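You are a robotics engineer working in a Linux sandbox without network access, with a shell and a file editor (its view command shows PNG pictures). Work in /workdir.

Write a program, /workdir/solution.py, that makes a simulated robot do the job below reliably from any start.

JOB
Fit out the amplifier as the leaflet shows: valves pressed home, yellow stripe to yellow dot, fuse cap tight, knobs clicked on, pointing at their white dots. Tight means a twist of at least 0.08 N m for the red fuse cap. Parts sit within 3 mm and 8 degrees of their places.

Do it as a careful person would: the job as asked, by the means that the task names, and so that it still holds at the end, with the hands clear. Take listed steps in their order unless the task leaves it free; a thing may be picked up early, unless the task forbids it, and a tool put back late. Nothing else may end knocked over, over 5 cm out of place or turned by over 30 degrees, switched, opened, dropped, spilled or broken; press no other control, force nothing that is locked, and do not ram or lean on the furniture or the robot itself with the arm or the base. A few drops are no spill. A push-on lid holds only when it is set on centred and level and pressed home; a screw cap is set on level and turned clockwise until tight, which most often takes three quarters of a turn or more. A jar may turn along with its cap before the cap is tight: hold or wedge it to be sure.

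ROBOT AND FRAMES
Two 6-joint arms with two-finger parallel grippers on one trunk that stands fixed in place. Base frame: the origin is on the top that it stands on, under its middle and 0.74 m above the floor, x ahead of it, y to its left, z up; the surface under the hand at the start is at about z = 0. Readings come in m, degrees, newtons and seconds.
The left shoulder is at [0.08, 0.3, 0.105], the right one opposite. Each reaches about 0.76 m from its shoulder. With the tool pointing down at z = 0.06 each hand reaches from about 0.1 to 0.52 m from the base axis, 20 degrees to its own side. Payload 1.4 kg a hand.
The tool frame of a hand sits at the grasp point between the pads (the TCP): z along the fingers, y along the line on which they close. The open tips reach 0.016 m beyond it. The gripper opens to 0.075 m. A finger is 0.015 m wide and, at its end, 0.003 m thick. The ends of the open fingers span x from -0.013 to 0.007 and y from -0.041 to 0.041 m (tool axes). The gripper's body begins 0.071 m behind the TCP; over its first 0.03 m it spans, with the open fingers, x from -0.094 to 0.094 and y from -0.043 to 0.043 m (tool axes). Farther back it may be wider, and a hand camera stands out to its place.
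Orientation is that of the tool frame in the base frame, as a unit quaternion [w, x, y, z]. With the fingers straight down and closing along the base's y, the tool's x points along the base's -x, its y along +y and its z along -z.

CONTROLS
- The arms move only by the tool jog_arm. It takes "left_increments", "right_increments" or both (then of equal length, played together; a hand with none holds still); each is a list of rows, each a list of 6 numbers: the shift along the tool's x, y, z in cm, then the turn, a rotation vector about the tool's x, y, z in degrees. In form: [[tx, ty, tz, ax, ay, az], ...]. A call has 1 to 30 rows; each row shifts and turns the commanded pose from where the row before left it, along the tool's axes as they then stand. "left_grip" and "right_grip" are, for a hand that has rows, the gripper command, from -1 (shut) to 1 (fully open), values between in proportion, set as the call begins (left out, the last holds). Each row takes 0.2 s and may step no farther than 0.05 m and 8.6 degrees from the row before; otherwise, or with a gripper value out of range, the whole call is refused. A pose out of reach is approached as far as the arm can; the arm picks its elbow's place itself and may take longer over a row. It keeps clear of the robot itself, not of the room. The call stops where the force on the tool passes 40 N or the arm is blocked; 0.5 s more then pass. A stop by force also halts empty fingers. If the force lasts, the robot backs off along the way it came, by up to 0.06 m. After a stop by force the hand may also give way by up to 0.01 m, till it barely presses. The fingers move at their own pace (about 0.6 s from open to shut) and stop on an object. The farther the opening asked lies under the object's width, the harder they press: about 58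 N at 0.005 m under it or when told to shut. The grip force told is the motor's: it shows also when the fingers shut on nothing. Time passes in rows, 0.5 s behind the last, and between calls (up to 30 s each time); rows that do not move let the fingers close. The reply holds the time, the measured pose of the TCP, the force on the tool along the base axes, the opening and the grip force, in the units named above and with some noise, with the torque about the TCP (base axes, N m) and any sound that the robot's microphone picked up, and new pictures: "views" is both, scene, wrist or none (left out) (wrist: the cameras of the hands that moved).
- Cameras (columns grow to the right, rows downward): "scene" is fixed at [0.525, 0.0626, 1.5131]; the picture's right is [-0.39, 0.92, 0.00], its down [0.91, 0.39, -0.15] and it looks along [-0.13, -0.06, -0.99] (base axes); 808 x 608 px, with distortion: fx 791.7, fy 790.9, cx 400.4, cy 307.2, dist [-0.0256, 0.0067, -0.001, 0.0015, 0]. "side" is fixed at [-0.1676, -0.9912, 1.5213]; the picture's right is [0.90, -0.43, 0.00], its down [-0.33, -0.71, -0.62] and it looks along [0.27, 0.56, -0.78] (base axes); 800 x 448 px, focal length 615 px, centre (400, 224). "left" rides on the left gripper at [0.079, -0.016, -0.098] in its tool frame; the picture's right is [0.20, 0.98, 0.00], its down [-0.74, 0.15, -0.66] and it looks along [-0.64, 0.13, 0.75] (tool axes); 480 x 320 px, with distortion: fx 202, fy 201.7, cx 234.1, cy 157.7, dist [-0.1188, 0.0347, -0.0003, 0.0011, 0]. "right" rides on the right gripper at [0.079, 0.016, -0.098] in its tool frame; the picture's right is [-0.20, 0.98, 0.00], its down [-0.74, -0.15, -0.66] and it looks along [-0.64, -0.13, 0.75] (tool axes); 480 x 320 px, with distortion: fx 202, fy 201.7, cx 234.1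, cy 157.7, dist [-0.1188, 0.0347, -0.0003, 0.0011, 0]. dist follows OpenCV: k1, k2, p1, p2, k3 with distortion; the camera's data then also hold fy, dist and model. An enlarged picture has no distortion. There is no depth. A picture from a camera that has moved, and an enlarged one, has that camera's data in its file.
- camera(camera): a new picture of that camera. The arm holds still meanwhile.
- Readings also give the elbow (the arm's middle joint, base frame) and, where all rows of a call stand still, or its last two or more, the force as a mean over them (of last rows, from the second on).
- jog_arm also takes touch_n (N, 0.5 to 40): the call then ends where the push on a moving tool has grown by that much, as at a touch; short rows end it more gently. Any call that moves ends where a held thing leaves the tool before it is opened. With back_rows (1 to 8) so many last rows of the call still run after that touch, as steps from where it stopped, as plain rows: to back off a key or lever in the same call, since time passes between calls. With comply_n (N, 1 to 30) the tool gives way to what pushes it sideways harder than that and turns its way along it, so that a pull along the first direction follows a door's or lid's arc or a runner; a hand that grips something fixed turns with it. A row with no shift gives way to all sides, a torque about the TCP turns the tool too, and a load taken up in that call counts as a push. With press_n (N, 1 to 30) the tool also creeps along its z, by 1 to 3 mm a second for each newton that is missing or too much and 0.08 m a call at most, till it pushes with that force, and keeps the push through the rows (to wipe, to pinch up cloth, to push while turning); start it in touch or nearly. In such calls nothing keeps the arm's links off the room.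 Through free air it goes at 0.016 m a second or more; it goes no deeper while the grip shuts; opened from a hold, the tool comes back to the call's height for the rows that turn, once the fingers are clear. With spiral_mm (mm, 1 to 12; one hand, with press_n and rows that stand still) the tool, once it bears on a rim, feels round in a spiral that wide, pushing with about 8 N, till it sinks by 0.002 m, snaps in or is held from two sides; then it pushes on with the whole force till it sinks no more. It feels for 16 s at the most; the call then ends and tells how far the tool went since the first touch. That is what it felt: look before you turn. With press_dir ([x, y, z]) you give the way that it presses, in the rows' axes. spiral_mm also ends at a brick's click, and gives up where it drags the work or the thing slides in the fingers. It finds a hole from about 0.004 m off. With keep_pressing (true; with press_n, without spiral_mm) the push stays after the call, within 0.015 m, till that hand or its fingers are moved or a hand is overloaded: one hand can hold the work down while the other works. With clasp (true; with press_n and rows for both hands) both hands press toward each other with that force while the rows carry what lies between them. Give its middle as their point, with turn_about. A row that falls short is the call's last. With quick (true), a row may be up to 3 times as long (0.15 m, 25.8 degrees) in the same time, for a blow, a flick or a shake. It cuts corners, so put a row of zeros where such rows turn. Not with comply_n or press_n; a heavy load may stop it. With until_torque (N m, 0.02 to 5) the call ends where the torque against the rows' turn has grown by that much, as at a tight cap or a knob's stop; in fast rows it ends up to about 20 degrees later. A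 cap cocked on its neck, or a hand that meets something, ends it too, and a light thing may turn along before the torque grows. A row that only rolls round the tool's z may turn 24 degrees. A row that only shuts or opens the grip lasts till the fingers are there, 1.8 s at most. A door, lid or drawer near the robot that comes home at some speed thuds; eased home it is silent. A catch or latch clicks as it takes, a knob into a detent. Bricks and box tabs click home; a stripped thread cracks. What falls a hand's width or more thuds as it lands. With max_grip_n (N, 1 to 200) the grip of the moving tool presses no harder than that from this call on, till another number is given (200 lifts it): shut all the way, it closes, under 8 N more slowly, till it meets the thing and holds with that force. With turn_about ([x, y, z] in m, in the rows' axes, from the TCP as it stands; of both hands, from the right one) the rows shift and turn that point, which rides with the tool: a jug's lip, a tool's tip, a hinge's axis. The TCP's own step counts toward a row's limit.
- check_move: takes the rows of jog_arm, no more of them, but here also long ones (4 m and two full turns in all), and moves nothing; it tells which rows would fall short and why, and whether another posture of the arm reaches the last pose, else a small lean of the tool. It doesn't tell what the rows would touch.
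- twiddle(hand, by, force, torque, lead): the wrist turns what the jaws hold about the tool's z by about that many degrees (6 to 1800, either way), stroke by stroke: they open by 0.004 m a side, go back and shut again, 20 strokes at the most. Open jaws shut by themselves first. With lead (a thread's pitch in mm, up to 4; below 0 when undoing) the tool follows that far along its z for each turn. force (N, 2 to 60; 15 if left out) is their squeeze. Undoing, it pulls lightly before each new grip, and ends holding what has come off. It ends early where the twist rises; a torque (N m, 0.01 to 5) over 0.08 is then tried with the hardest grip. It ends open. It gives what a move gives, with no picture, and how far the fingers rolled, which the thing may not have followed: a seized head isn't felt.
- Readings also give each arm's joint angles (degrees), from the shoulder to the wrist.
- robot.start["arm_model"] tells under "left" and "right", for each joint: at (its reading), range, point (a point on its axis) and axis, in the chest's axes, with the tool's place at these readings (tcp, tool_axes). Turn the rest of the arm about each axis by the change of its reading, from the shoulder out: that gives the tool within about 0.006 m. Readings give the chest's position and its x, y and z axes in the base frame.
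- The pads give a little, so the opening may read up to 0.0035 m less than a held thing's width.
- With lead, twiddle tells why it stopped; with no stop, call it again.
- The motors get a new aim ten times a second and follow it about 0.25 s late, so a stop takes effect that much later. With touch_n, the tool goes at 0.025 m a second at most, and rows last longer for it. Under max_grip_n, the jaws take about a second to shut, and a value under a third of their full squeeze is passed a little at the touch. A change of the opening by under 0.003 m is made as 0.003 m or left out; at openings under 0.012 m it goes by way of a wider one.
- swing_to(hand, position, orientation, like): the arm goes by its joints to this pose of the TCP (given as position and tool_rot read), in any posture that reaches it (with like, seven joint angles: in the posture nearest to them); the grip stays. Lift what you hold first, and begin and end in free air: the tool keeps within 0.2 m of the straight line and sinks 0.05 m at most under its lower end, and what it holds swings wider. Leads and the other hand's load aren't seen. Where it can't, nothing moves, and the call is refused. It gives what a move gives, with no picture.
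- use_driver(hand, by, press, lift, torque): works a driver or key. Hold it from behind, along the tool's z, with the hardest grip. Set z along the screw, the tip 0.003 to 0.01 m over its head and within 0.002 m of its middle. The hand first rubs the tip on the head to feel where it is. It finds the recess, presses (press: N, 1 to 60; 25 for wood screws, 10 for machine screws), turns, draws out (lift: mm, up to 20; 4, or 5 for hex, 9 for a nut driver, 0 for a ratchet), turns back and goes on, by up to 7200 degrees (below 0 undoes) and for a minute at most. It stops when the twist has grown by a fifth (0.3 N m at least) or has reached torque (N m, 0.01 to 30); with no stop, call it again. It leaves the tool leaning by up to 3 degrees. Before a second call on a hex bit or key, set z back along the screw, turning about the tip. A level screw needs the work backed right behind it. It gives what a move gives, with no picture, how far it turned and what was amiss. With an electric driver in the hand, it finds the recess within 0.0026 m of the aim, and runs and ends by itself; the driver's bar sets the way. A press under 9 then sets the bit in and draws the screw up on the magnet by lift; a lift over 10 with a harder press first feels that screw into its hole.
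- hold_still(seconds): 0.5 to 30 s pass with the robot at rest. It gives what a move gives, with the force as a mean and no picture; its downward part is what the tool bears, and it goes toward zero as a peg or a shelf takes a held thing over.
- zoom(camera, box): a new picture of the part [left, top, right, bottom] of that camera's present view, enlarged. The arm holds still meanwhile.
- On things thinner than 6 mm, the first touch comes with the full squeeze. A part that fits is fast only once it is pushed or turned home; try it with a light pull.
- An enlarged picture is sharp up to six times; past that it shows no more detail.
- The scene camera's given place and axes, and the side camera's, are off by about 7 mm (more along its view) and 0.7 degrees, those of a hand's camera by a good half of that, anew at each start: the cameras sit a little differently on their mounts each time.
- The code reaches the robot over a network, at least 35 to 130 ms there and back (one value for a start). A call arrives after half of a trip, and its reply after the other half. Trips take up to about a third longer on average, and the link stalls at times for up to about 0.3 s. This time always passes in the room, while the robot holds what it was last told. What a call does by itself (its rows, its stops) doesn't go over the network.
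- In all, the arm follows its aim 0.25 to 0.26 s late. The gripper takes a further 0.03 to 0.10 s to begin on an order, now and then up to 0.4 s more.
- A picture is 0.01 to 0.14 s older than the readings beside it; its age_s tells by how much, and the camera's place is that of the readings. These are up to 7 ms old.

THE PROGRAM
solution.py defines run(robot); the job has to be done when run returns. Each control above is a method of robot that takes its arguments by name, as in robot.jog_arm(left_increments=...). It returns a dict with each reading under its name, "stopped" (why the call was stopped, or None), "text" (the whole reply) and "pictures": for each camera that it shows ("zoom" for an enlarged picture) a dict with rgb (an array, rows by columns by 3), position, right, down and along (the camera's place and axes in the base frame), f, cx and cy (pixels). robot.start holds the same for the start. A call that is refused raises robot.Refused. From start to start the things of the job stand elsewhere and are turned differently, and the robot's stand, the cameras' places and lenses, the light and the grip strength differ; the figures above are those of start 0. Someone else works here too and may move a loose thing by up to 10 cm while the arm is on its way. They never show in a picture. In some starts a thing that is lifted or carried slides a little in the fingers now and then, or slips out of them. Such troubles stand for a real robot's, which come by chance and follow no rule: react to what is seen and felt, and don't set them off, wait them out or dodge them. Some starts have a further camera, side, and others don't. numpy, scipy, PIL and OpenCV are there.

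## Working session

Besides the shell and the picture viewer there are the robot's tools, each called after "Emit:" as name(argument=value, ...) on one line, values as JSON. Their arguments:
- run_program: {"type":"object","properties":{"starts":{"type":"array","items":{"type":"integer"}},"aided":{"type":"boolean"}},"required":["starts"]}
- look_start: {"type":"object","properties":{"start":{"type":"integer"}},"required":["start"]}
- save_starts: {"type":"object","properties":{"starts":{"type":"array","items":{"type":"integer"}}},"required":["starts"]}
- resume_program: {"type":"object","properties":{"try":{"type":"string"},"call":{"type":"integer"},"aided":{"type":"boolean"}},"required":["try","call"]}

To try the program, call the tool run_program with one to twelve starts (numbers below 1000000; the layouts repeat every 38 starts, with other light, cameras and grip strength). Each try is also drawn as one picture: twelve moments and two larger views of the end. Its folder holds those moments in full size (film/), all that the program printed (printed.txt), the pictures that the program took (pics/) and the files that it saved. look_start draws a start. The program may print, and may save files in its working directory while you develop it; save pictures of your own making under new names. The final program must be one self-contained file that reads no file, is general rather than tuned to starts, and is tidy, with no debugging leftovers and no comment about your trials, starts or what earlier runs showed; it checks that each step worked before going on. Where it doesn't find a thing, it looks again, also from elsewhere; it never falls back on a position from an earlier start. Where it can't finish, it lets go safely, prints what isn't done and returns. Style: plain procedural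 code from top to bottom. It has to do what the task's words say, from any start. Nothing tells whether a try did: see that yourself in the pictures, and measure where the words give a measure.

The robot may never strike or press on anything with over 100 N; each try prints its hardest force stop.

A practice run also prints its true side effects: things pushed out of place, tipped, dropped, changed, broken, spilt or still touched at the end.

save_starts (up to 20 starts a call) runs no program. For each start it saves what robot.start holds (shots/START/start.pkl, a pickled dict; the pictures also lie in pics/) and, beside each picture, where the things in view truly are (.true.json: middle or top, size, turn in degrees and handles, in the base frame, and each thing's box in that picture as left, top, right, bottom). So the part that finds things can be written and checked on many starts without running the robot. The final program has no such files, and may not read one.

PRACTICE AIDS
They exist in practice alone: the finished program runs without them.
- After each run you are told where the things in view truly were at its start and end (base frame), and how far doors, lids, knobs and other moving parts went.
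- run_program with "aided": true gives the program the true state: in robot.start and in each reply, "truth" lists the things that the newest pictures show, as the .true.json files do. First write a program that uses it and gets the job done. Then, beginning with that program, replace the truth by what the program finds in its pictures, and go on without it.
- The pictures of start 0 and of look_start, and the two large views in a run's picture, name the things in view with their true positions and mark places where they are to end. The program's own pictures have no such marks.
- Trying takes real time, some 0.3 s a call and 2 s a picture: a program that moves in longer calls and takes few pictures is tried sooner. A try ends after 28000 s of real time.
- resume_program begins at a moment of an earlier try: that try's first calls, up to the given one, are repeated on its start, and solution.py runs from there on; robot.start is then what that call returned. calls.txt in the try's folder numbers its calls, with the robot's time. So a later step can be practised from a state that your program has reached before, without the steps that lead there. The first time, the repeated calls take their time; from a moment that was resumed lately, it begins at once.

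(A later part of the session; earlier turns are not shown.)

```bash
cd /workdir; cat src/d_cameras.py src/e_outline.py
```

```text
# ---------------------------------------------------------------- cameras

def stated_pose(picture):
    axes = np.stack([picture["right"], picture["down"], picture["along"]], 1)
    pose = shift(picture["position"])
    pose[:3, :3] = Rotation.from_matrix(axes).as_matrix()
    return pose


def hand_camera(hand, joints, errors=None):
    errors = S.arm[hand].errors if errors is None else errors
    return true_frames(hand, joints, errors)[6] @ S.arm[hand].mount @ from_vector(errors[3])


def camera_pose(camera):
    return S.scene_pose if camera == "scene" else hand_camera(camera, S.arm[camera].joints)


def raw_pixels(camera, pose, points):
    """Where points fall in a camera's plain, distorted picture."""
    lens = S.lens[camera]
    local = carry(inverse(pose), points)
    flat = local[..., :2] / np.maximum(local[..., 2:], 1e-3)
    square = np.minimum((flat ** 2).sum(-1, keepdims=True), 3.0)
    k1, k2 = lens.get("dist", (0, 0))[:2]
    return flat * (1 + k1 * square + k2 * square ** 2) * lens["f"] + [lens["cx"], lens["cy"]]


def picture_size(camera):
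    return np.array(S.lens[camera]["rgb"].shape[1::-1])


def in_frame(camera, pose, points, border=10):
    pixels = raw_pixels(camera, pose, points)
    return ((pixels > border) & (pixels < picture_size(camera) - border)).all(-1)


def around(points, border):
    """Points that enclose the given ones with a border."""
    return (np.atleast_2d(points)[:, None] + border * np.vstack([np.eye(3), -np.eye(3)])).reshape(-1, 3)


def look(camera, points=None):
    """An undistorted picture that is enlarged to just show these points."""
    size = picture_size(camera)
    middle, half = size / 2, size / 2
    if points is not None:
        pixels = np.clip(raw_pixels(camera, camera_pose(camera), points), 0, size)
        half = half * np.clip(((np.ptp(pixels, axis=0) + 6) / size).max(), 1 / 6, 1)
        middle = np.clip((pixels.min(0) + pixels.max(0)) / 2, half, size - half)
    picture = S.robot.zoom(camera=camera, box=[int(round(v)) for v in np.r_[middle - half, middle + half]])
    return as_view(camera, picture["pictures"]["zoom"])


def as_view(camera, picture):
    view = SimpleNamespace(camera=camera, rgb=picture["rgb"].astype(np.float32), f=picture["f"],
                           centre=np.array([picture["cx"], picture["cy"]]) - 0.5, pose=S.scene_pose,
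                           size=np.array(picture["rgb"].shape[1::-1]), colours={})
    if camera != "scene":
        view.joints = nominal_joints(camera, stated_pose(picture) @ inverse(S.arm[camera].mount))[0]
        view.pose = hand_camera(camera, view.joints)
    view.robot = robot_balls(view)
    return view


def project(view, points, pose=None):
    local = carry(inverse(view.pose if pose is None else pose), points)
    return local[..., :2] / np.maximum(local[..., 2:], 1e-3) * view.f + view.centre


def sample(view, points, image=None):
    """The picture's values at world points (..., 3); NaN outside the picture."""
    image = view.rgb if image is None else image
    pixels = np.clip(project(view, points.reshape(-1, 3)), -9, 9999).astype(np.float32)
    padded = np.resize(pixels, (len(pixels) // 1000 + 1, 1000, 2))
    values = cv2.remap(image, padded, None, cv2.INTER_LINEAR, borderValue=(np.nan,) * 3)
    return values.reshape((-1,) + image.shape[2:])[:len(pixels)].reshape(points.shape[:-1] + image.shape[2:])


def plane_points(pose, half, step):
    """A grid on the x-y plane of a pose; the first index runs along x."""
    xs, ys = (np.arange(-round(h / step), round(h / step) + 1) * step for h in np.broadcast_to(half, 2))
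    return carry(pose, lattice(xs, ys, [0.0])).reshape(len(xs), len(ys), 3)


def ring_mean(image, inner, outer):
    """Mean of an image over a ring (radii in cells) round each cell, leaving out NaN."""
    radius = np.hypot(*np.mgrid[-int(outer):int(outer) + 1, -int(outer):int(outer) + 1])
    ring = ((radius >= inner) & (radius <= outer)).astype(np.float32)
    known = cv2.filter2D(np.isfinite(image).astype(np.float32), -1, ring)
    return np.where(known > 0.5 * ring.sum(), cv2.filter2D(np.nan_to_num(image), -1, ring) / (known + 1e-6), np.nan)


def peak(image):
    """Place (to a fraction of a cell) and value of an image's maximum; no value on its border."""
    i, j = np.unravel_index(image.argmax(), image.shape)
    if not (0 < i < image.shape[0] - 1 and 0 < j < image.shape[1] - 1):
        return np.array([i, j]), -np.inf
    lines = image[i - 1:i + 2, j], image[i, j - 1:j + 2]
    return np.array([i, j]) + [(a - c) / min(2 * (a - 2 * b + c), -1e-9) for a, b, c in lines], image[i, j]


# ---------------------------------------------------------------- the chassis as a measuring standard

def socket_pattern(view, guess, reach, turns, scales=(1.0,)):
    """Search round a guessed chassis pose for the seven white sockets.

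    Returns the best chassis pose and, for each socket that shows, its number and pixel.
    """
    step, span = 2 * MM, 80
    points = plane_points(lifted(guess, SOCKET_TOP), reach + span * step, step)
    white = np.log(sample(view, points, view.rgb.min(2)) + 10)
    rim = ring_mean(white, 5.5, 7)
    response = np.nan_to_num(np.minimum(rim - ring_mean(white, 10, 12), 3 * (rim - ring_mean(white, 0, 5))))
    response = np.clip(response, 0, 0.5)
    wide, size = ndimage.gaussian_filter(response, 1), len(response) - 2 * span
    best = (-1.0,)
    for angle, scale in lattice(turns, scales):
        cells = np.rint(carry(turn(2, angle), SOCKETS)[:, :2] * scale / step).astype(int) + span
        total = sum(wide[i:i + size, j:j + size] for i, j in cells)
        if total.max() > best[0]:
            best = total.max(), angle, cells, np.array(np.unravel_index(total.argmax(), total.shape))
    _, angle, cells, corner = best
    found = []
    for number, (i, j) in enumerate(cells + corner):
        place, value = peak(wide[i - 4:i + 5, j - 4:j + 5])
        if value > 0.1:
            found.append((number, project(view, points[int(i - 3.5 + place[0]), int(j - 3.5 + place[1])])))
    return guess @ shift(np.r_[(corner - size // 2) * step, 0]) @ turn(2, angle), found


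MARKS = np.vstack([SOCKETS, YELLOW_DOTS, WHITE_DOTS])


def measure_marks(view, chassis, reach):
    """Number and pixel of each ring of pin holes and each dot that shows near its place."""
    step = MM / 4
    flat = plane_points(np.eye(4), 12 * MM, step)
    holes = carry(turn(2, (22.5 + 45 * np.arange(8)) * DEG), np.array([8.7 * MM, 0, 0]))
    ring = cv2.GaussianBlur(np.float32(length(flat[:, :, None] - holes).min(2) > 1.3 * MM), (0, 0), 1.5)
    band = np.float32(np.abs(length(flat) - 9 * MM) < 2.4 * MM)
    dot = cv2.GaussianBlur(np.float32(length(flat) < 2 * MM), (0, 0), 1.5)[35:-35, 35:-35]
    grey, yellow = view.rgb.mean(2), view.rgb @ np.float32([1, 1, -2])
    found = []
    for number, mark in enumerate(MARKS):
        template, image, mask, needed = ((ring, grey, band, 0.6) if number < 7 else
                                         (dot, yellow if number < 14 else grey, None, 0.8))
        patch = sample(view, plane_points(chassis @ shift(mark), len(template) // 2 * step + reach, step), image)
        if np.isfinite(patch).all() and np.ptp(patch) > 30:
            match = cv2.matchTemplate(patch, template, cv2.TM_CCOEFF_NORMED, mask=mask)
            place, value = peak(np.nan_to_num(match, posinf=0, neginf=0))
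            if value > needed:
                found.append((number, project(view, carry(chassis, mark + np.r_[place - len(match) // 2, 0] * step))))
    return found


def resect(view, chassis, found, doubt):
    """The camera pose from which the marks fall on their pixels, its covariance, and the marks that agree."""
    marks, pixels = carry(chassis, MARKS[[number for number, _ in found]]), np.array([pixel for _, pixel in found])
    noise = 0.15 + 0.06 * MM * view.f / length(marks - view.pose[:3, 3]).mean()

    def misfit(change):
        return np.r_[(project(view, marks, view.pose @ from_vector(change)) - pixels).ravel() / noise,
                     change / np.repeat(doubt, 3)]

    fit = least_squares(misfit, np.zeros(6), loss="soft_l1", x_scale=0.01)
    agreeing = (length(fit.fun[:-6].reshape(-1, 2)) < 4).sum()
    return view.pose @ from_vector(fit.x), np.linalg.inv(fit.jac.T @ fit.jac), agreeing


def locate_camera(view, chassis, doubt):
    """Pose of a view as the chassis tells it, with its covariance; None if too little shows."""
    _, found = socket_pattern(view, chassis, 0.07, np.arange(-8, 9) * DEG, (0.9, 0.95, 1.0, 1.05, 1.1))
    trial = SimpleNamespace(**vars(view))
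    for reach in (4 * MM, 2.5 * MM, 1.5 * MM, None):
        if len(found) < 4:
            return None
        trial.pose, covariance, agreeing = resect(view, chassis, found, doubt)
        found = measure_marks(trial, chassis, reach) if reach else found
    return (trial.pose, covariance) if agreeing >= 10 else None


def chassis_from(view, guess, reach):
    """The level chassis pose that a view shows, taking the view's own pose as right."""
    chassis, _ = socket_pattern(view, guess, reach, np.arange(0, 360, 2) * DEG)
    for _ in range(2):
        located = locate_camera(view, chassis, (0.01, 0.7 * DEG))
        if located is None:
            return None
        seen = view.pose @ inverse(located[0]) @ chassis
        ray = seen[:3, 3] - view.pose[:3, 3]
        chassis = shift(seen[:3, 3] - ray * seen[2, 3] / ray[2]) @ turn(2, heading(seen))
    return chassis


def find_leaflet(view):
    """Pose of the leaflet's sloping face: the whitest patch of its size."""
    white = cv2.GaussianBlur(np.log(view.rgb.min(2) + 10), (0, 0), 1.5)
    edge = np.linspace(-1, 1, 15)
    rim = np.vstack([lattice(edge, (-1, 1), [0]), lattice((-1, 1), edge, [0])])
    inside, outside = (rim * [0.21 + d, 0.1485 + d, 0] + [0, 0.1485, 0] for d in (-0.008, 0.012))
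    x, y, angle = lattice(np.arange(0.4, 0.8, 0.008), np.arange(-0.6, 0.4, 0.008), np.arange(-8, 9, 4) * DEG).T
    poses = shift(np.c_[x, y, 0 * x]) @ turn(2, angle - np.pi / 2) @ turn(0, 60 * DEG)
    inner, outer = (sample(view, carry(poses, points), white) for points in (inside, outside))
    bright = inner > np.percentile(white, 80)
    return poses[np.nan_to_num(np.clip(inner - outer, -0.2, 0.2) * bright).sum(1).argmax()]


# ---------------------------------------------------------------- calibration

USUAL_ERRORS = np.array([np.zeros(6), [0, 0.04, 0.07, 0.3, 0.75, 0.5], [0, 0, 0, 0, -1.1, 0], np.zeros(6)]) * DEG
ERROR_SPREAD = np.array([np.full(6, 3 * DEG), np.array([0.01, 0.04, 0.05, 0.2, 0.5, 0.5]) * DEG,
                         np.repeat([0.02, 1 * DEG], 3), np.repeat([0.005, 0.4 * DEG], 3)])


def fit_arm(hand):
    """Fit the arm's errors to all camera poses located so far; returns each pose's misfit."""
    arm = S.arm[hand]
    joints, seen, covariance = (np.array(column) for column in zip(*arm.sightings))
    play = np.diag(np.repeat([0.4 * MM, 0.08 * DEG], 3) ** 2)
    weight = np.linalg.inv(np.linalg.cholesky(covariance + play))

    def misfit(scaled):
        errors = USUAL_ERRORS + scaled.reshape(4, 6) * ERROR_SPREAD
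        return np.r_[(weight @ to_vector(inverse(seen) @ hand_camera(hand, joints, errors))[..., None]).ravel(), scaled]

    fit = least_squares(misfit, ((arm.errors - USUAL_ERRORS) / ERROR_SPREAD).ravel(), loss="soft_l1", f_scale=2.0)
    arm.errors = USUAL_ERRORS + fit.x.reshape(4, 6) * ERROR_SPREAD
    return length(fit.fun[:-24].reshape(-1, 6))


def viewpoints(hand, target, distances, flattest, count):
    """Random joint readings at which the hand's camera has a point well ahead of the fingers."""
    slant, azimuth, roll, distance, ahead = S.random.uniform(
        (0, -np.pi, -np.pi, distances[0], 8 * DEG), (flattest, np.pi, np.pi, distances[1], 22 * DEG), (count, 5)).T
    cameras = (shift(target) @ turn(2, azimuth) @ turn(1, np.pi - slant) @ turn(2, roll)
               @ shift(np.multiply.outer(-distance, UP)) @ turn(0, -ahead))
    joints, room = joints_for(hand, cameras @ inverse(S.arm[hand].mount))
    return joints[(room > 6 * DEG) & (np.abs(joints[:, 4]) < 70 * DEG)]


def calibrate(hand, count=14):
    """Look at the chassis from many postures and fit the arm's errors."""
    arm = S.arm[hand]
    set_jaws(hand, 0.0, 5)
    marks, balls = carry(S.chassis.pose, MARKS), load_balls(hand)
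    for _ in range(3):
        choices = viewpoints(hand, marks.mean(0), (0.2, 0.33), 50 * DEG, 12000)
        choices = choices[(clearance(hand, choices, balls, obstacles(hand)) > 0.045)
                          & (lowest(hand, choices, balls) > HEADROOM + 0.02)
                          & in_frame(hand, hand_camera(hand, choices), marks, 20).all(1)]
        chosen = [choices[lowest(hand, choices, balls).argmax()]]
        while len(chosen) < count:
            chosen.append(choices[length((choices[:, None] - chosen) * [2, 2, 2, 1, 1, 0.7]).min(1).argmax()])
        joints = chosen[0]
        while chosen:
            joints = chosen.pop(length(np.array(chosen) - joints).argmin())
            travel(hand, joints)
            view = look(hand, around(marks, 0.015 if len(arm.sightings) > 2 else 0.05))
            located = locate_camera(view, S.chassis.pose, (0.03, 5 * DEG))
            if located:
                arm.sightings.append((view.joints, *located))
                misfits = fit_arm(hand)
        if len(arm.sightings) > 0.7 * count and np.median(misfits) < 3:
            return
    raise Setback(f"the {hand} arm could not be calibrated")


# ---------------------------------------------------------------- fitting outlines to pictures

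# What shows of each round part, in mm.  Sides: height and radius at both ends, and a
# weight; rims: height, radius and a weight.
VALVE_SIDES, VALVE_RIMS = [(1.5, 15.7, 19, 15.75, 2.0), (-10, 4, -2, 4, 0.3)], [(0.3, 15.65, 1.5)]
SIDES = {
    "tall": VALVE_SIDES + [(25, 14.2, 80, 14.3, 0.5)],
    "short": VALVE_SIDES + [(25, 13.4, 48, 13.5, 0.5)],
    "fat": VALVE_SIDES + [(26, 15.4, 53, 21.7, 0.5), (63, 21.6, 80, 15.6, 0.4), (83, 15.5, 92, 15.5, 0.3)],
    "can": [(2, 19.45, 74, 19.45, 0.7)],
    "knob": [(1, 12.1, 16.5, 12.1, 1.0)],
    "cap": [(4, 13, 22, 13, 1.0)],
    "fuse": [(1, 3.05, 6, 3.05, 1.0), (8, 2.9, 24, 2.9, 0.5), (26, 3.05, 31, 3.05, 2.0)],
}
RIMS = {
    "tall": VALVE_RIMS + [(20.1, 15.8, 0.4), (32.3, 12.3, 0.5), (75, 12.3, 0.4)],
    "short": VALVE_RIMS + [(19.4, 15.9, 0.5), (26.3, 11.8, 0.4), (45.1, 11.5, 0.4)],
    "fat": VALVE_RIMS + [(20.3, 15.7, 0.6), (35.3, 13.4, 0.4), (84, 13, 0.4)],
    "can": [(0, 19.4, 0.7), (79, 17.3, 1.0), (79, 6.7, 3.0)],
    "knob": [(0.3, 12.1, 1.0), (17.4, 11.9, 1.0)],
    "cap": [(0, 12.4, 1.0), (25.6, 12.1, 1.0)],
    "fuse": [(0.4, 2.95, 1.0), (25.5, 3.0, 1.0), (31.6, 2.95, 1.0)],
}
DOMES = {"tall": (82.5, 13.7, 6.3, 0.8), "short": (50, 13.1, 7, 0.8), "fat": (93, 14, 8, 0.8)}
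HEIGHT = {"tall": 91 * MM, "short": 58 * MM, "fat": 102 * MM, "can": 79 * MM, "knob": 18 * MM, "cap": 26 * MM,
          "fuse": 32 * MM, "large block": BLOCK_TOP, "small block": BLOCK_TOP}
VALVES = ("tall", "short", "fat")
OPAQUE = {kind: [rod(15.3, 0.6, 19.5), rod(13.8, 1, 21.5), rod(6, 26, z), rod(radius - 1.5, z, z + 4)]
          for kind, (z, radius, _, _) in DOMES.items()}
OPAQUE.update(can=[rod(18.5, 0.5, 75), rod(16.5, 70, 78.5)], knob=[rod(11.4, 0.5, 17.3)], cap=[rod(11.9, 0.5, 25.3)],
              fuse=[rod(2.6, 0.5, 31.4)])
OPAQUE.update({kind: [(centre, half - 0.5 * MM, 0) for centre, half, _ in SOLIDS[kind]] for kind in HOLES})


def middle(item):
    return carry(item.pose, HEIGHT[item.kind] / 2 * UP)


def circle(z, radius, weight, x=0.0, y=0.0):
    angle = np.linspace(0, 2 * np.pi, int(2.5 * radius) + 6, endpoint=False)
    cos, sin, one = np.cos(angle), np.sin(angle), np.ones(len(angle))
    return np.c_[x + radius * cos, y + radius * sin, z * one, -sin, cos, 0 * one, weight * one]


def block_edges(kind):
    x, y, _ = SOLIDS[kind][0][1] / MM
    rows = [lattice(np.arange(4 - x, x, 5), (-y, y), (0, 18), [1], [0], [0], [0.5]),
            lattice((-x, x), np.arange(4 - y, y, 5), (0, 18), [0], [1], [0], [0.5])]
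    rows += [circle(18, 10.25, 1.0, *hole[:2] / MM) for hole in HOLES[kind]]
    return rows + [circle(18, 4, 0.5, *FUSE_HOLE[:2] / MM)] * (kind == "small block")


def dome_edge(eye, z, radius, rise, weight):
    stretch = np.array([radius, radius, rise])
    toward = unit((eye - z * UP) / stretch)
    level = unit(np.cross(toward, [1e-6, 0, 1]))
    axes = np.array([level, np.cross(toward, level), toward])
    rows = circle(0, radius, weight)
    points, tangents = rows[:, :3] / radius @ axes * stretch, unit(rows[:, 3:6] @ axes * stretch)
    return np.c_[points + z * UP, tangents, rows[:, 6]][points[:, 2] > -1]


def round_edges(kind, eye):
    away, bearing = np.hypot(*eye[:2]), np.arctan2(eye[1], eye[0])
    rows = [circle(*rim) for rim in RIMS[kind]] + ([dome_edge(eye, *DOMES[kind])] if kind in DOMES else [])
    for z0, r0, z1, r1, weight in SIDES[kind]:
        slope = (r1 - r0) / (z1 - z0)
        grazing = (r0 - slope * (z0 - eye[2])) / max(away, 1e-6)
        if abs(grazing) < 0.9:
            z = np.linspace(z0, z1, int((z1 - z0) / 2.5) + 2)
            for angle in bearing + np.array([-1, 1]) * np.arccos(grazing):
                out = np.array([np.cos(angle), np.sin(angle), 0])
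                points = np.outer(r0 + slope * (z - z0), out) + np.outer(z, UP)
                rows.append(np.c_[points, np.tile(unit(slope * out + UP), (len(z), 1)), np.full(len(z), weight)])
        elif abs(slope) > 0.1:
            rows.append(circle(*((z0, r0) if r0 > r1 else (z1, r1)), weight))
    return rows


def outline(kind, eye):
    """Points on the edges that an eye (in the thing's frame) sees, their tangents and weights."""
    rows = np.vstack(block_edges(kind) if kind in HOLES else round_edges(kind, eye / MM))
    return rows[:, :3] * MM, rows[:, 3:6], rows[:, 6]


def robot_balls(view):
    """Balls in the world that cover the robot as it stands when a picture is taken."""
    found = []
    for hand, arm in S.arm.items():
        frames = true_frames(hand, view.joints if hand == view.camera else arm.joints)
        groups = [(6, finger_balls(arm.opening)), (6, body_balls(hand)[:-1 if hand == view.camera else None])]
        groups += [(k, np.array(balls) * MM) for k, balls in ARM_BALLS.items() if hand != view.camera]
        groups += [(k, lattice([0], [0], heights, [radius]) * MM)
                   for k, heights, radius in ((0, (-75, -45), 36), (1, (0, 45, 95), 44))]
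        found += [np.c_[carry(frames[k], balls[:, :3]), balls[:, 3] * 1.15 + MM] for k, balls in groups]
    return np.vstack(found)


def toward_eye(view, points):
    """Steps from each point toward a view's camera."""
    return points[:, None] + unit(view.pose[:3, 3] - points)[:, None] * np.geomspace(1.5 * MM, 0.12, 20)[:, None]


def facing(view, points, item):
    """Which points an item's own body leaves in sight."""
    return solid_distance(OPAQUE[item.kind], carry(inverse(item.pose), toward_eye(view, points))).min(1) > 0


def in_sight(view, points, others=()):
    """Which points lie in a picture, hidden neither by the robot nor by these things."""
    eye = view.pose[:3, 3]
    centres = view.robot[:, :3] - eye
    along = unit(points - eye) @ centres.T
    seen = ~((along > 0) & (along < length(points - eye)[:, None])
             & ((centres ** 2).sum(1) - along ** 2 < view.robot[:, 3] ** 2)).any(1)
    seen &= (np.abs(project(view, points) + 0.5 - view.size / 2) < view.size / 2 - 3).all(1)
    if others and seen.any():
        seen[seen] = gap(toward_eye(view, points[seen]), np.zeros(1), others, -1.0, 0.0) > -MM
    return seen


def edge_profiles(view, item, reach, others):
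    """How strong an edge the picture has across each visible point of an item's outline.

    Returns the points, the directions across, weights, strengths from 0 to 1 at 49
    offsets within the reach, and the weights of the points that other things hide.
    """
    eye = view.pose[:3, 3]
    points, tangents, weights = outline(item.kind, carry(inverse(item.pose), eye))
    points, tangents = carry(item.pose, points), tangents @ item.pose[:3, :3].T
    across = np.cross(tangents, unit(points - eye))
    weights, across = weights * length(across), unit(across)
    front, seen = facing(view, points, item), in_sight(view, points, others)
    covered = weights[front & ~seen]
    points, tangents, across, weights = (column[front & seen] for column in (points, tangents, across, weights))
    if not len(points):
        return points, across, weights, np.zeros((0, 49)), covered
    step, pixel = reach / 24, length(points - eye).mean() / view.f
    fine = int(np.ceil(step / pixel))
    blur = max(1.0 * pixel, 0.7 * step, 0.2 * MM)
    offsets = np.arange(-28 * fine, 28 * fine + 1) * step / fine
    grid = (points[:, None, None] + tangents[:, None, None] * np.linspace(-0.9, 0.9, 5)[:, None, None] * MM
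            + across[:, None, None] * offsets[:, None])
    colours = np.log(sample(view, grid).mean(1) + 25)
    slope = length(ndimage.gaussian_filter1d(colours, blur * fine / step, axis=1, order=1)) * blur * fine / step
    strength = np.nan_to_num(slope[:, 4 * fine:-4 * fine:fine])
    return points, across, weights, strength / (strength + 0.06), covered


def fit_outline(item, views, frame, doubt, others=()):
    """Move an item till its outline lies on the pictures' edges.

    `doubt` tells how far it may shift along and turn about the axes of `frame`.
    Returns the new pose and how well edges back the outline there, from 0 to 1.
    """
    doubt, state = np.array(doubt, float), np.zeros(6)
    trial = thing(item.kind, item.pose)
    spread = max(doubt[:3].max(), doubt[3:].max() * HEIGHT[item.kind] / 2)
    for reach, stepper in ((max(3 * spread, 4 * MM), best_step), (3.5 * MM, best_step), (2 * MM, fine_step),
                           (2 * MM, fine_step), (2 * MM, None)):
        points, across, weights, strength, covered = map(
            np.concatenate, zip(*(edge_profiles(view, trial, reach, others) for view in views)))
        if weights.sum() < 6:
            return item.pose, 0.0
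        if stepper:
            centre = carry(frame, doubt[:3] * state[:3])
            effect = np.c_[across @ frame[:3, :3], np.cross(points - centre, across) @ frame[:3, :3]] * doubt
            state = state + stepper(effect / (reach / 24), weights, strength, state)
            trial.pose = frame @ from_vector(doubt * state) @ inverse(frame) @ item.pose
    crests = (strength[:, 1:-1] > strength[:, :-2]) & (strength[:, 1:-1] >= strength[:, 2:])
    hits = (strength[:, 1:-1] * crests * np.exp(-0.5 * (np.arange(-23, 24) / 7) ** 2)).max(1)
    return trial.pose, hits @ weights / max(weights.sum(), 0.7 * (weights.sum() + covered.sum()))


def best_step(effect, weights, strength, state):
    """Random search, ever narrower, for the change of state that gathers most edge strength."""
    best = np.zeros(6)
    rows = np.arange(len(effect))
    shape = np.linalg.cholesky(np.linalg.inv(np.eye(6) + (effect.T * weights) @ effect / weights.sum() / 14 ** 2))
    for width in (1.0, 0.6, 0.35, 0.2, 0.1):
        smooth = ndimage.gaussian_filter1d(strength, 2.5 * width, axis=1)
        smooth[:, [0, -1]] = strength.mean(1, keepdims=True)
        steps = best + np.vstack([np.zeros(6), S.random.normal(0, width, (800, 6)) @ shape.T])
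        gathered = smooth[rows, np.clip(np.rint(steps @ effect.T).astype(int) + 24, 0, 48)] @ weights
        best = steps[(gathered - 0.25 * ((state + steps) ** 2).sum(1)).argmax()]
    return best


def fine_step(effect, weights, strength, state):
    """Robust least-squares change of state toward the nearest strong edges."""
    rows = np.arange(len(effect))
    place = np.clip((strength * np.exp(-0.5 * ((np.arange(49) - 24) / 16) ** 2)).argmax(1), 1, 47)
    for _ in range(3):
        a, b, c = (strength[rows, place + k] for k in (-1, 0, 1))
        place = np.clip(place + (c > b) * 1 - (a > b), 1, 47)
    offsets = place - 24 + np.clip((a - c) / np.minimum(2 * (a - 2 * b + c), -1e-6), -1, 1)
    change = np.zeros(6)
    for scale in (10, 6, 3.6, 3.6):
        trust = weights * (b / 6) ** 2 / (1 + ((offsets - effect @ change) / scale) ** 2)
        change = np.linalg.solve((effect.T * trust) @ effect + np.eye(6), (effect.T * trust) @ offsets - state)
    return change
```

```bash
cd /workdir; cat src/f_finding.py
```

```text
# ---------------------------------------------------------------- finding things

# Ranges of log brightness, log red over green and log green over blue, against the table's grey.
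COLOURS = {
    "dull": ((-9, 0.1), (-0.25, 0.42), (-0.25, 0.42)),
    "red": ((-9, 9), (0.75, 9), (-0.3, 0.5)),
    "brown": ((-1.8, -0.2), (0.37, 0.85), (0.2, 0.85)),
    "wood": ((-1.3, 0.4), (0.12, 0.5), (0.2, 0.7)),
    "cream": ((-0.2, 9), (0.0, 0.2), (0.05, 0.24)),
    "yellow": ((-1.5, 9), (-0.15, 0.45), (0.65, 9)),
    "plain": ((-9, 9), (-0.2, 0.16), (-0.2, 0.14)),
}
# Coloured stretches of each part in mm: from and to which height, radius, and by which radius the colour has ended.
PATCHES = {
    "tall": [("black", 2, 19.5, 15.7, 21), ("glassy", 26, 86, 14, 23)],
    "short": [("red", 2, 19.5, 15.7, 21), ("glassy", 26, 54, 13, 22)],
    "fat": [("brown", 2, 19.5, 15.7, 21), ("glassy", 26, 96, 15, 30)],
    "can": [("spot", 79, 79, 4.5, 12)],
    "knob": [("cream", 3, 16, 12, 18)],
    "cap": [("red", 3, 23, 12.5, 19)],
}
STOCK = {"large block": 1, "small block": 1, "tall": 4, "fat": 1, "short": 2, "can": 2, "fuse": 1, "cap": 1, "knob": 3}
WORK_AREA = lattice(np.arange(0, 0.72, 0.003), np.arange(-0.78, 0.78, 0.003), [0])
LEANS = {"tall": (92, 25), "short": (97, 30), "fat": (98, 83, 25)}


def coloured(view, colour):
    """How much each pixel of a view has a colour, from 0 to 1."""
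    if not view.colours:
        logs = np.log(cv2.GaussianBlur(view.rgb, (0, 0), 0.6) + 12)
        table = sample(view, WORK_AREA[::23], logs)
        table = table[np.isfinite(table[:, 0])]
        table = table if len(table) > 30 else logs[::6, ::6].reshape(-1, 3)
        table = table[np.ptp(table, axis=1) <= max(0.4, np.percentile(np.ptp(table, axis=1), 10))]
        grey = np.median(table[table.mean(1) >= np.percentile(table.mean(1), 30)], 0)
        for width in (0.1, 0.06, 0.04):
            off = table - grey
            grey += np.average(off, 0, np.exp(-(np.ptp(off, axis=1) / width) ** 2 - (off.mean(1) / 0.3) ** 2) + 1e-12)
        logs -= grey.astype(np.float32)
        light = logs.mean(2)
        view.colours["tints"] = light, logs[..., 0] - logs[..., 1], logs[..., 1] - logs[..., 2]
        width = max(3 * MM * view.f / view.pose[2, 3] * -view.pose[2, 2], 1.2)
        grain = cv2.GaussianBlur(np.abs(light - cv2.GaussianBlur(light, (0, 0), width)), (0, 0), width)
        view.colours["glassy"] = np.clip(grain / 0.1 - 0.2, 0, 1) * coloured(view, "dull")
        view.colours["black"] = np.clip(-light / 0.9 - 0.25, 0, 1) * coloured(view, "dull")
        view.colours["spot"] = np.clip((cv2.GaussianBlur(light, (0, 0), 3 * width) - light) / 0.15 - 0.3, 0, 1)
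        raised = cv2.morphologyEx(light, cv2.MORPH_TOPHAT, np.ones((int(6 * width) * 2 + 1,) * 2))
        view.colours["table"] = coloured(view, "plain") * ((raised < 0.2) | (light < 0.1))
        for base in ("black", "brown", "red"):  # closed over the stripe and over highlights
            view.colours[base] = cv2.morphologyEx(coloured(view, base), cv2.MORPH_CLOSE, np.ones((int(width) * 2 + 3,) * 2))
    if colour not in view.colours:
        ranges = zip(view.colours["tints"], COLOURS[colour], (0.3, 0.06, 0.05))
        view.colours[colour] = np.prod([np.clip(np.minimum(tint - low, high - tint) / soft + 0.5, 0, 1)
                                        for tint, (low, high), soft in ranges], 0)
    return view.colours[colour]


def share(view, colour, points):
    """The share of each set of points (..., m, 3) that falls on a colour."""
    return np.nan_to_num(sample(view, points, coloured(view, colour))).mean(-1)


def rings(radius, heights, count=12):
    angles, z = lattice(np.arange(count) * 2 * np.pi / count, heights).T
    return np.c_[radius * np.cos(angles), radius * np.sin(angles), z] * MM


def probes(kind, pose):
    """For each colour of a thing, points in its frame that show it and points round about that do not."""
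    if kind in HOLES:
        half, along = SOLIDS[kind][0][1], (-0.8, -0.4, 0, 0.4, 0.8)
        edge = np.vstack([lattice(along, (-1, 1), [0]), lattice((-1, 1), along, [0])])
        return [("wood", edge * (half - 5 * MM) + BLOCK_TOP * UP, edge * (half + 8 * MM) + BLOCK_TOP * UP)]
    found = []
    for colour, bottom, top, radius, beyond in PATCHES[kind]:
        level = rings(1, [0]) / MM @ pose[:3, :3]
        outside = (level * beyond + np.outer((top + bottom) / 2 + (top - bottom) * 0.3 * level[:, 2], UP)) * MM
        inside = rings(0.7 * radius, np.linspace(bottom + 1, top - 1, 3 + int((top - bottom) / 20)), 6)
        found.append((colour, inside, outside[np.abs(level[:, 2]) < 0.8]))
    return found


def contrast(view, kind, poses):
    """How well the colours of a thing stand out at each of some poses that lean alike, up to 1."""
    scores = [share(view, colour, carry(poses, inside)) * (1 - 0.8 * share(view, colour, carry(poses, outside)))
              for colour, inside, outside in probes(kind, poses[0])]
    return np.prod(scores, 0) ** (1 / len(scores))


def resting(kind, tilt):
    """The pose of a thing that rests at a tilt on the plane z = 0, its middle over the origin."""
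    if not tilt:
        return np.eye(4)
    pose = turn(1, tilt) @ shift(-HEIGHT[kind] / 2 * UP)
    profile = np.array([(radius, 0, z) for z0, r0, z1, r1, _ in SIDES[kind] for z, radius in ((z0, r0), (z1, r1))]
                       + [(radius, 0, z) for z, radius, _ in RIMS[kind]]) * MM
    return lifted(pose, -carry(pose, profile)[:, 2].min())


def ground(points):
    """Height of the table, a block or the chassis under each point."""
    heights = np.zeros(len(points))
    for item in S.things:
        if item.kind == "chassis" or item.kind in HOLES:
            over = (np.abs(carry(inverse(item.pose), points)[:, :2]) < SOLIDS[item.kind][0][1][:2]).all(1)
            heights[over] = PLATE if item is S.chassis else BLOCK_TOP
    return heights


def guesses(view, kind, tilt, places):
    """Poses at a tilt at which a picture's colours suggest a thing, the best first."""
    rest, block, things = resting(kind, tilt), kind in HOLES, solid_things() + fixed_things()
    colour, inside, _ = probes(kind, rest)[0]
    key = carry(rest, inside.mean(0))
    steep = 0 < tilt < 60 * DEG
    spots = places + np.outer(0 if block or steep else ground(places), UP)
    spots = spots[share(view, colour, spots[:, None] + key[2] * UP + rings(22 if block else 3, [0], 5)) > 0.4]
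    spots = spots[in_sight(view, spots + key[2] * UP, things)]
    inner, outer = (spots[:, None] + key[2] * UP + rings(radius, [0]) for radius in ((22, 110) if block else (3, 30)))
    merit = share(view, colour, inner) * (1 - share(view, colour, outer)) ** 0.5
    spots = spots[np.argsort(-merit)[:min((merit > 0.3).sum(), 3000)]]
    angles = np.arange(0, 180, 4) if block else np.arange(0, 360, 9) if tilt else np.zeros(1)
    poses = (shift(spots) @ turn(2, angles * DEG)[:, None] @ shift(-key * [1, 1, 0]) @ rest).reshape(-1, 4, 4)
    scores = contrast(view, kind, poses) if len(poses) else np.zeros(0)
    poses, kept = poses[np.argsort(-scores)[:min((scores > 0.25).sum(), 20000)]], []
    depth = overlap(kind, poses, things)
    poses = poses[(depth < 8 * MM) & ((depth > -9 * MM) | (not steep))]  # a steep valve leans on something
    while len(poses) and len(kept) < (4 if block else 4 + STOCK[kind] * (10 if tilt > 1 else 3)):
        kept.append(poses[0])
        ends = carry(inverse(poses[0]) @ poses, np.outer([0, HEIGHT[kind]], UP))
        poses = poses[length((ends - ends[0]) * [1, 1, 0.7]).max(1) > (0.02 if block else 0.014)]
    return kept


def solid_things(*spared):
    spared = [getattr(item, "stands_for", item) for item in spared]
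    return [item for item in S.things if item.kind != "clutter" and not any(item is other for other in spared)]


def refit(item, views, spread, height=0.0):
    """Fit a resting thing to pictures; returns how well its edges and its colour agree with them.

    It keeps its height and lean unless a doubt of the `height` is given.
    """
    axis, tipped = item.pose[:3, 2], lean(item.pose) > 10 * DEG
    frame = shift(middle(item)) @ turn(2, np.arctan2(axis[1], axis[0]))
    swivel = spread / 0.1 if item.kind in HOLES else 2 * spread / HEIGHT[item.kind] * tipped
    tipping = 0.75 * swivel * tipped * (height > 0)
    doubt = np.maximum([spread * (1 + tipped), spread, height, tipping * (lean(item.pose) < 1), tipping, swivel], 1e-6)
    item.pose, edges = fit_outline(item, views, frame, doubt, solid_things(item))
    return edges * np.clip(0.6 + 0.7 * colour_match(item, views), 0, 1)


def settle(item, views, spread, height=0.0):
    """Refit a thing from several starts round about and keep the best."""
    offsets = np.vstack([np.zeros(3), rings(3 * spread / MM, [0], 6)])
    trials = [thing(item.kind, shift(offset) @ item.pose, stands_for=item) for offset in offsets]
    scores = [refit(trial, views, spread, height) for trial in trials]
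    item.pose = trials[np.argmax(scores)].pose
    return refit(item, views, 1.5 * MM, height)


def slack(item):
    """The doubt of a loose thing's height: none if it stands, some if it lies and may lean on something."""
    return 1.2 * MM * (lean(item.pose) > 10 * DEG)


def colour_match(item, views):
    """The share of a thing's visible face that has its main colour."""
    if item.kind == "fuse":
        return 1.0
    colour, points, _ = probes(item.kind, item.pose)[0]
    inward = points
    if item.kind not in HOLES:
        _, bottom, top, radius, _ = PATCHES[item.kind][0]
        points, inward = (rings(radius + extra, np.linspace(bottom, top, 5), 24) for extra in (0.5, -0.8))
    points, inward = carry(item.pose, points), carry(item.pose, inward)
    values = np.concatenate([sample(view, inward, coloured(view, colour))
                             [facing(view, points, item) & in_sight(view, points, solid_things(item))] for view in views])
    return np.nansum(values) / (np.isfinite(values).sum() + 2)


def overlap(kind, poses, things):
    """How deep a thing at one or more poses reaches into any of these things."""
    axis = carry(poses, np.outer(np.linspace(0.2, 0.8, 5) * HEIGHT[kind], UP))
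    return -gap(axis, 0.8 * SOLIDS[kind][0][2], things, -1.0, 0.01)


def closer(views, item):
    """A view that shows a thing well: one of these, or a new enlarged one, which is added."""
    points = around(corners(item), 8 * MM)
    for view in views[1:]:
        if (np.abs(project(view, points) / view.size - 0.5) < 0.5).all():
            return view
    if in_sight(views[0], points).any():
        views.append(look(views[0].camera, around(np.round(middle(item), 1), 0.17 if views[0].camera == "scene" else 0.12)))
    return views[-1]


def candidates(view, kind, tilts):
    """Things of a kind that may be in a view."""
    blocks = [item for item in S.things if item.kind in HOLES]
    if kind == "fuse":
        return [thing(kind, item.pose @ shift(FUSE_HOLE - 14 * MM * UP)) for item in blocks if item.kind == "small block"]
    places = WORK_AREA[::2 if kind in HOLES else 1]
    poses = [pose for tilt in tilts for pose in guesses(view, kind, tilt * DEG, places)]
    if kind == "small block":
        hole = HOLES[kind] + rings(9, [0])
        poses = [min(pose, pose @ turn(2, np.pi), key=lambda p: share(view, "wood", carry(p, hole))) for pose in poses]
    if kind == "tall":  # dark all over, so that its ends are easily mistaken
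        poses += [pose @ shift(0.078 * UP) @ turn(0, np.pi) for pose in poses if lean(pose) > 60 * DEG]
    return [thing(kind, pose) for pose in poses]


def holes():
    return [item.pose @ shift(hole) for item in S.things if item.kind in HOLES for hole in HOLES[item.kind]]


def best_valve(pose, views, spread):
    """The kind of valve that best explains the pictures at a pose, and its score."""
    trials = [thing(kind, pose) for kind in VALVES]
    scores = [refit(trial, views, spread) + 0.08 * (missing(trial.kind) > 0) for trial in trials]
    return trials[np.argmax(scores)], max(scores)


def find_in_holes(views):
    """Add the valves that cover holes of the blocks."""
    found = []
    for hole in holes():
        rim, view = carry(hole, rings(13, [0.5], 24)), closer(views, thing("short", hole))
        if share(view, "wood", rim) < 0.6:
            found.append(best_valve(hole, [view], 1.5 * MM))
    for item, score in sorted(found, key=lambda entry: -entry[1]):
        rim = carry(item.pose, rings(13, [0.5], 24))
        if score > 0.25 and overlap(item.kind, item.pose, solid_things()) < 3 * MM and in_sight(views[0], rim, solid_things()).mean() > 0.3:
            item.score = score  # dev
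            S.things.append(item)


def missing(kind):
    return max(STOCK[kind] - sum(item.kind == kind for item in S.things), 0)


def find(views, kinds, needed, steep=False):
    """Add what these views show of the things that are missing, if asked also valves that lean steeply."""
    found = []
    for kind in filter(missing, kinds):
        for item in candidates(views[0], kind, [tilt for tilt in LEANS.get(kind, [0]) if steep or not 0 < tilt < 60]):
            view = closer(views, item)
            score = refit(item, [view], 3 * MM, slack(item))
            known = any(other.kind == kind and length(middle(other) - middle(item)) < 4 * MM and best > score
                        for best, other in found)
            known |= any(other.kind == kind and length(middle(other) - middle(item)) < 0.015 for other in S.ghosts)
            if score > 0.4 and not known:
                found.append((settle(item, [view], 3 * MM, slack(item)), item))
    for score, item in sorted(found, key=lambda entry: -entry[0]):
        if score > needed and missing(item.kind) and (item.kind == "fuse" or overlap(item.kind, item.pose, solid_things()) < 3 * MM):
            item.score = score  # dev
            S.things.append(item)


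def map_clutter(view):
    """Map what stands on the table besides the job's own things."""
    origin = shift([0, -0.8, 0])
    shape = np.rint(2 * SOLIDS["clutter"][0][1][:2] / CELL).astype(int)
    cells = carry(origin, lattice(np.arange(shape[0]), np.arange(shape[1]), [0]) * CELL)
    taken = np.all([sample(view, cells + z * UP, coloured(view, "table")) < 0.5 for z in (0.006, 0.018)], 0)
    for z in (0.002, 0.018):
        steps = toward_eye(view, cells[taken] + z * UP)
        taken[taken] = (gap(steps, 0.0, solid_things() + fixed_things(), -1.0, 0.01) > 4 * MM) & in_sight(view, cells[taken] + z * UP)
    taken = ndimage.binary_closing(ndimage.binary_opening(taken.reshape(shape), np.ones((3, 3))), np.ones((19, 19)))
    distance = (ndimage.distance_transform_edt(~taken) - ndimage.distance_transform_edt(taken)) * CELL
    S.things = solid_things() + [thing("clutter", origin, map=distance)]


def stripe_profile(item, view, spins):
    """How yellow a valve's base is at each spin, and how squarely that side faces the camera."""
    points = carry(item.pose @ turn(2, spins), lattice([16.6], [0], np.linspace(2, 19, 8)) * MM)
    square = ((item.pose @ turn(2, spins))[:, :3, 0] * unit(view.pose[:3, 3] - points.mean(1))).sum(1)
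    seen = in_sight(view, points.reshape(-1, 3), solid_things(item)).reshape(len(spins), -1) & (square > -0.05)[:, None]
    red, green, blue = np.moveaxis(np.nan_to_num(sample(view, points)) + 10, -1, 0)
    beside = np.percentile(green[seen] if seen.any() else green, 25)
    signs = np.log(green / beside) / 0.5, (red / blue - 1.1) / 0.2, ((green - blue) / np.maximum(red - blue, 1) - 0.55) / 0.15
    return (np.clip(signs, 0, 1).prod(0) * seen).sum(1) / np.maximum(seen.sum(1), 4), square


def pointer_profile(item, view, spins):
    """How plainly a dark line runs over a knob's top at each spin, wherever it lies sideways."""
    line = lattice(np.arange(-3, 3.1, 0.25), np.linspace(2.5, 10, 8), [18.2])[:, [1, 0, 2]] * MM
    points = carry(item.pose @ turn(2, spins), line)
    seen = in_sight(view, points.reshape(-1, 3), solid_things(item)).reshape(len(spins), -1, 8)[:, 8:-8]
    light = np.log(np.nan_to_num(sample(view, points)).mean(-1) + 15).reshape(len(spins), -1, 8)
    ridge = np.minimum(light[:, :-16], light[:, 16:]) - ndimage.uniform_filter1d(light, 7, axis=1)[:, 8:-8]
    return (ridge * seen).mean(2).max(1), np.ones(len(spins))


def measure_spin(item, view):
    """Turn a valve or knob about its axis so that its mark lies toward +x; False if the mark does not show."""
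    spins = np.arange(0, 360, 1.5) * DEG
    profile, square = (pointer_profile if item.kind == "knob" else stripe_profile)(item, view, spins)
    profile = ndimage.gaussian_filter1d(profile, 1.5, mode="wrap")
    offsets = wrap(spins - spins[profile.argmax()])
    crest = np.maximum(profile - 0.5 * profile.max(), 1e-9) * (np.abs(offsets) < 25 * DEG)
    plain = np.average(square, weights=crest) > 0.28
    item.profile = round(profile.max(), 2), round(np.average(square, weights=crest), 2), round(wrap(spins[profile.argmax()] + np.average(offsets, weights=crest)) / DEG)  # dev
    if profile.max() > 0.5 and (plain or item.mark == "unseen"):
        item.pose = item.pose @ turn(2, spins[profile.argmax()] + np.average(offsets, weights=crest))
        item.mark = "exact" if plain else "rough"
    return profile.max() > 0.5
```

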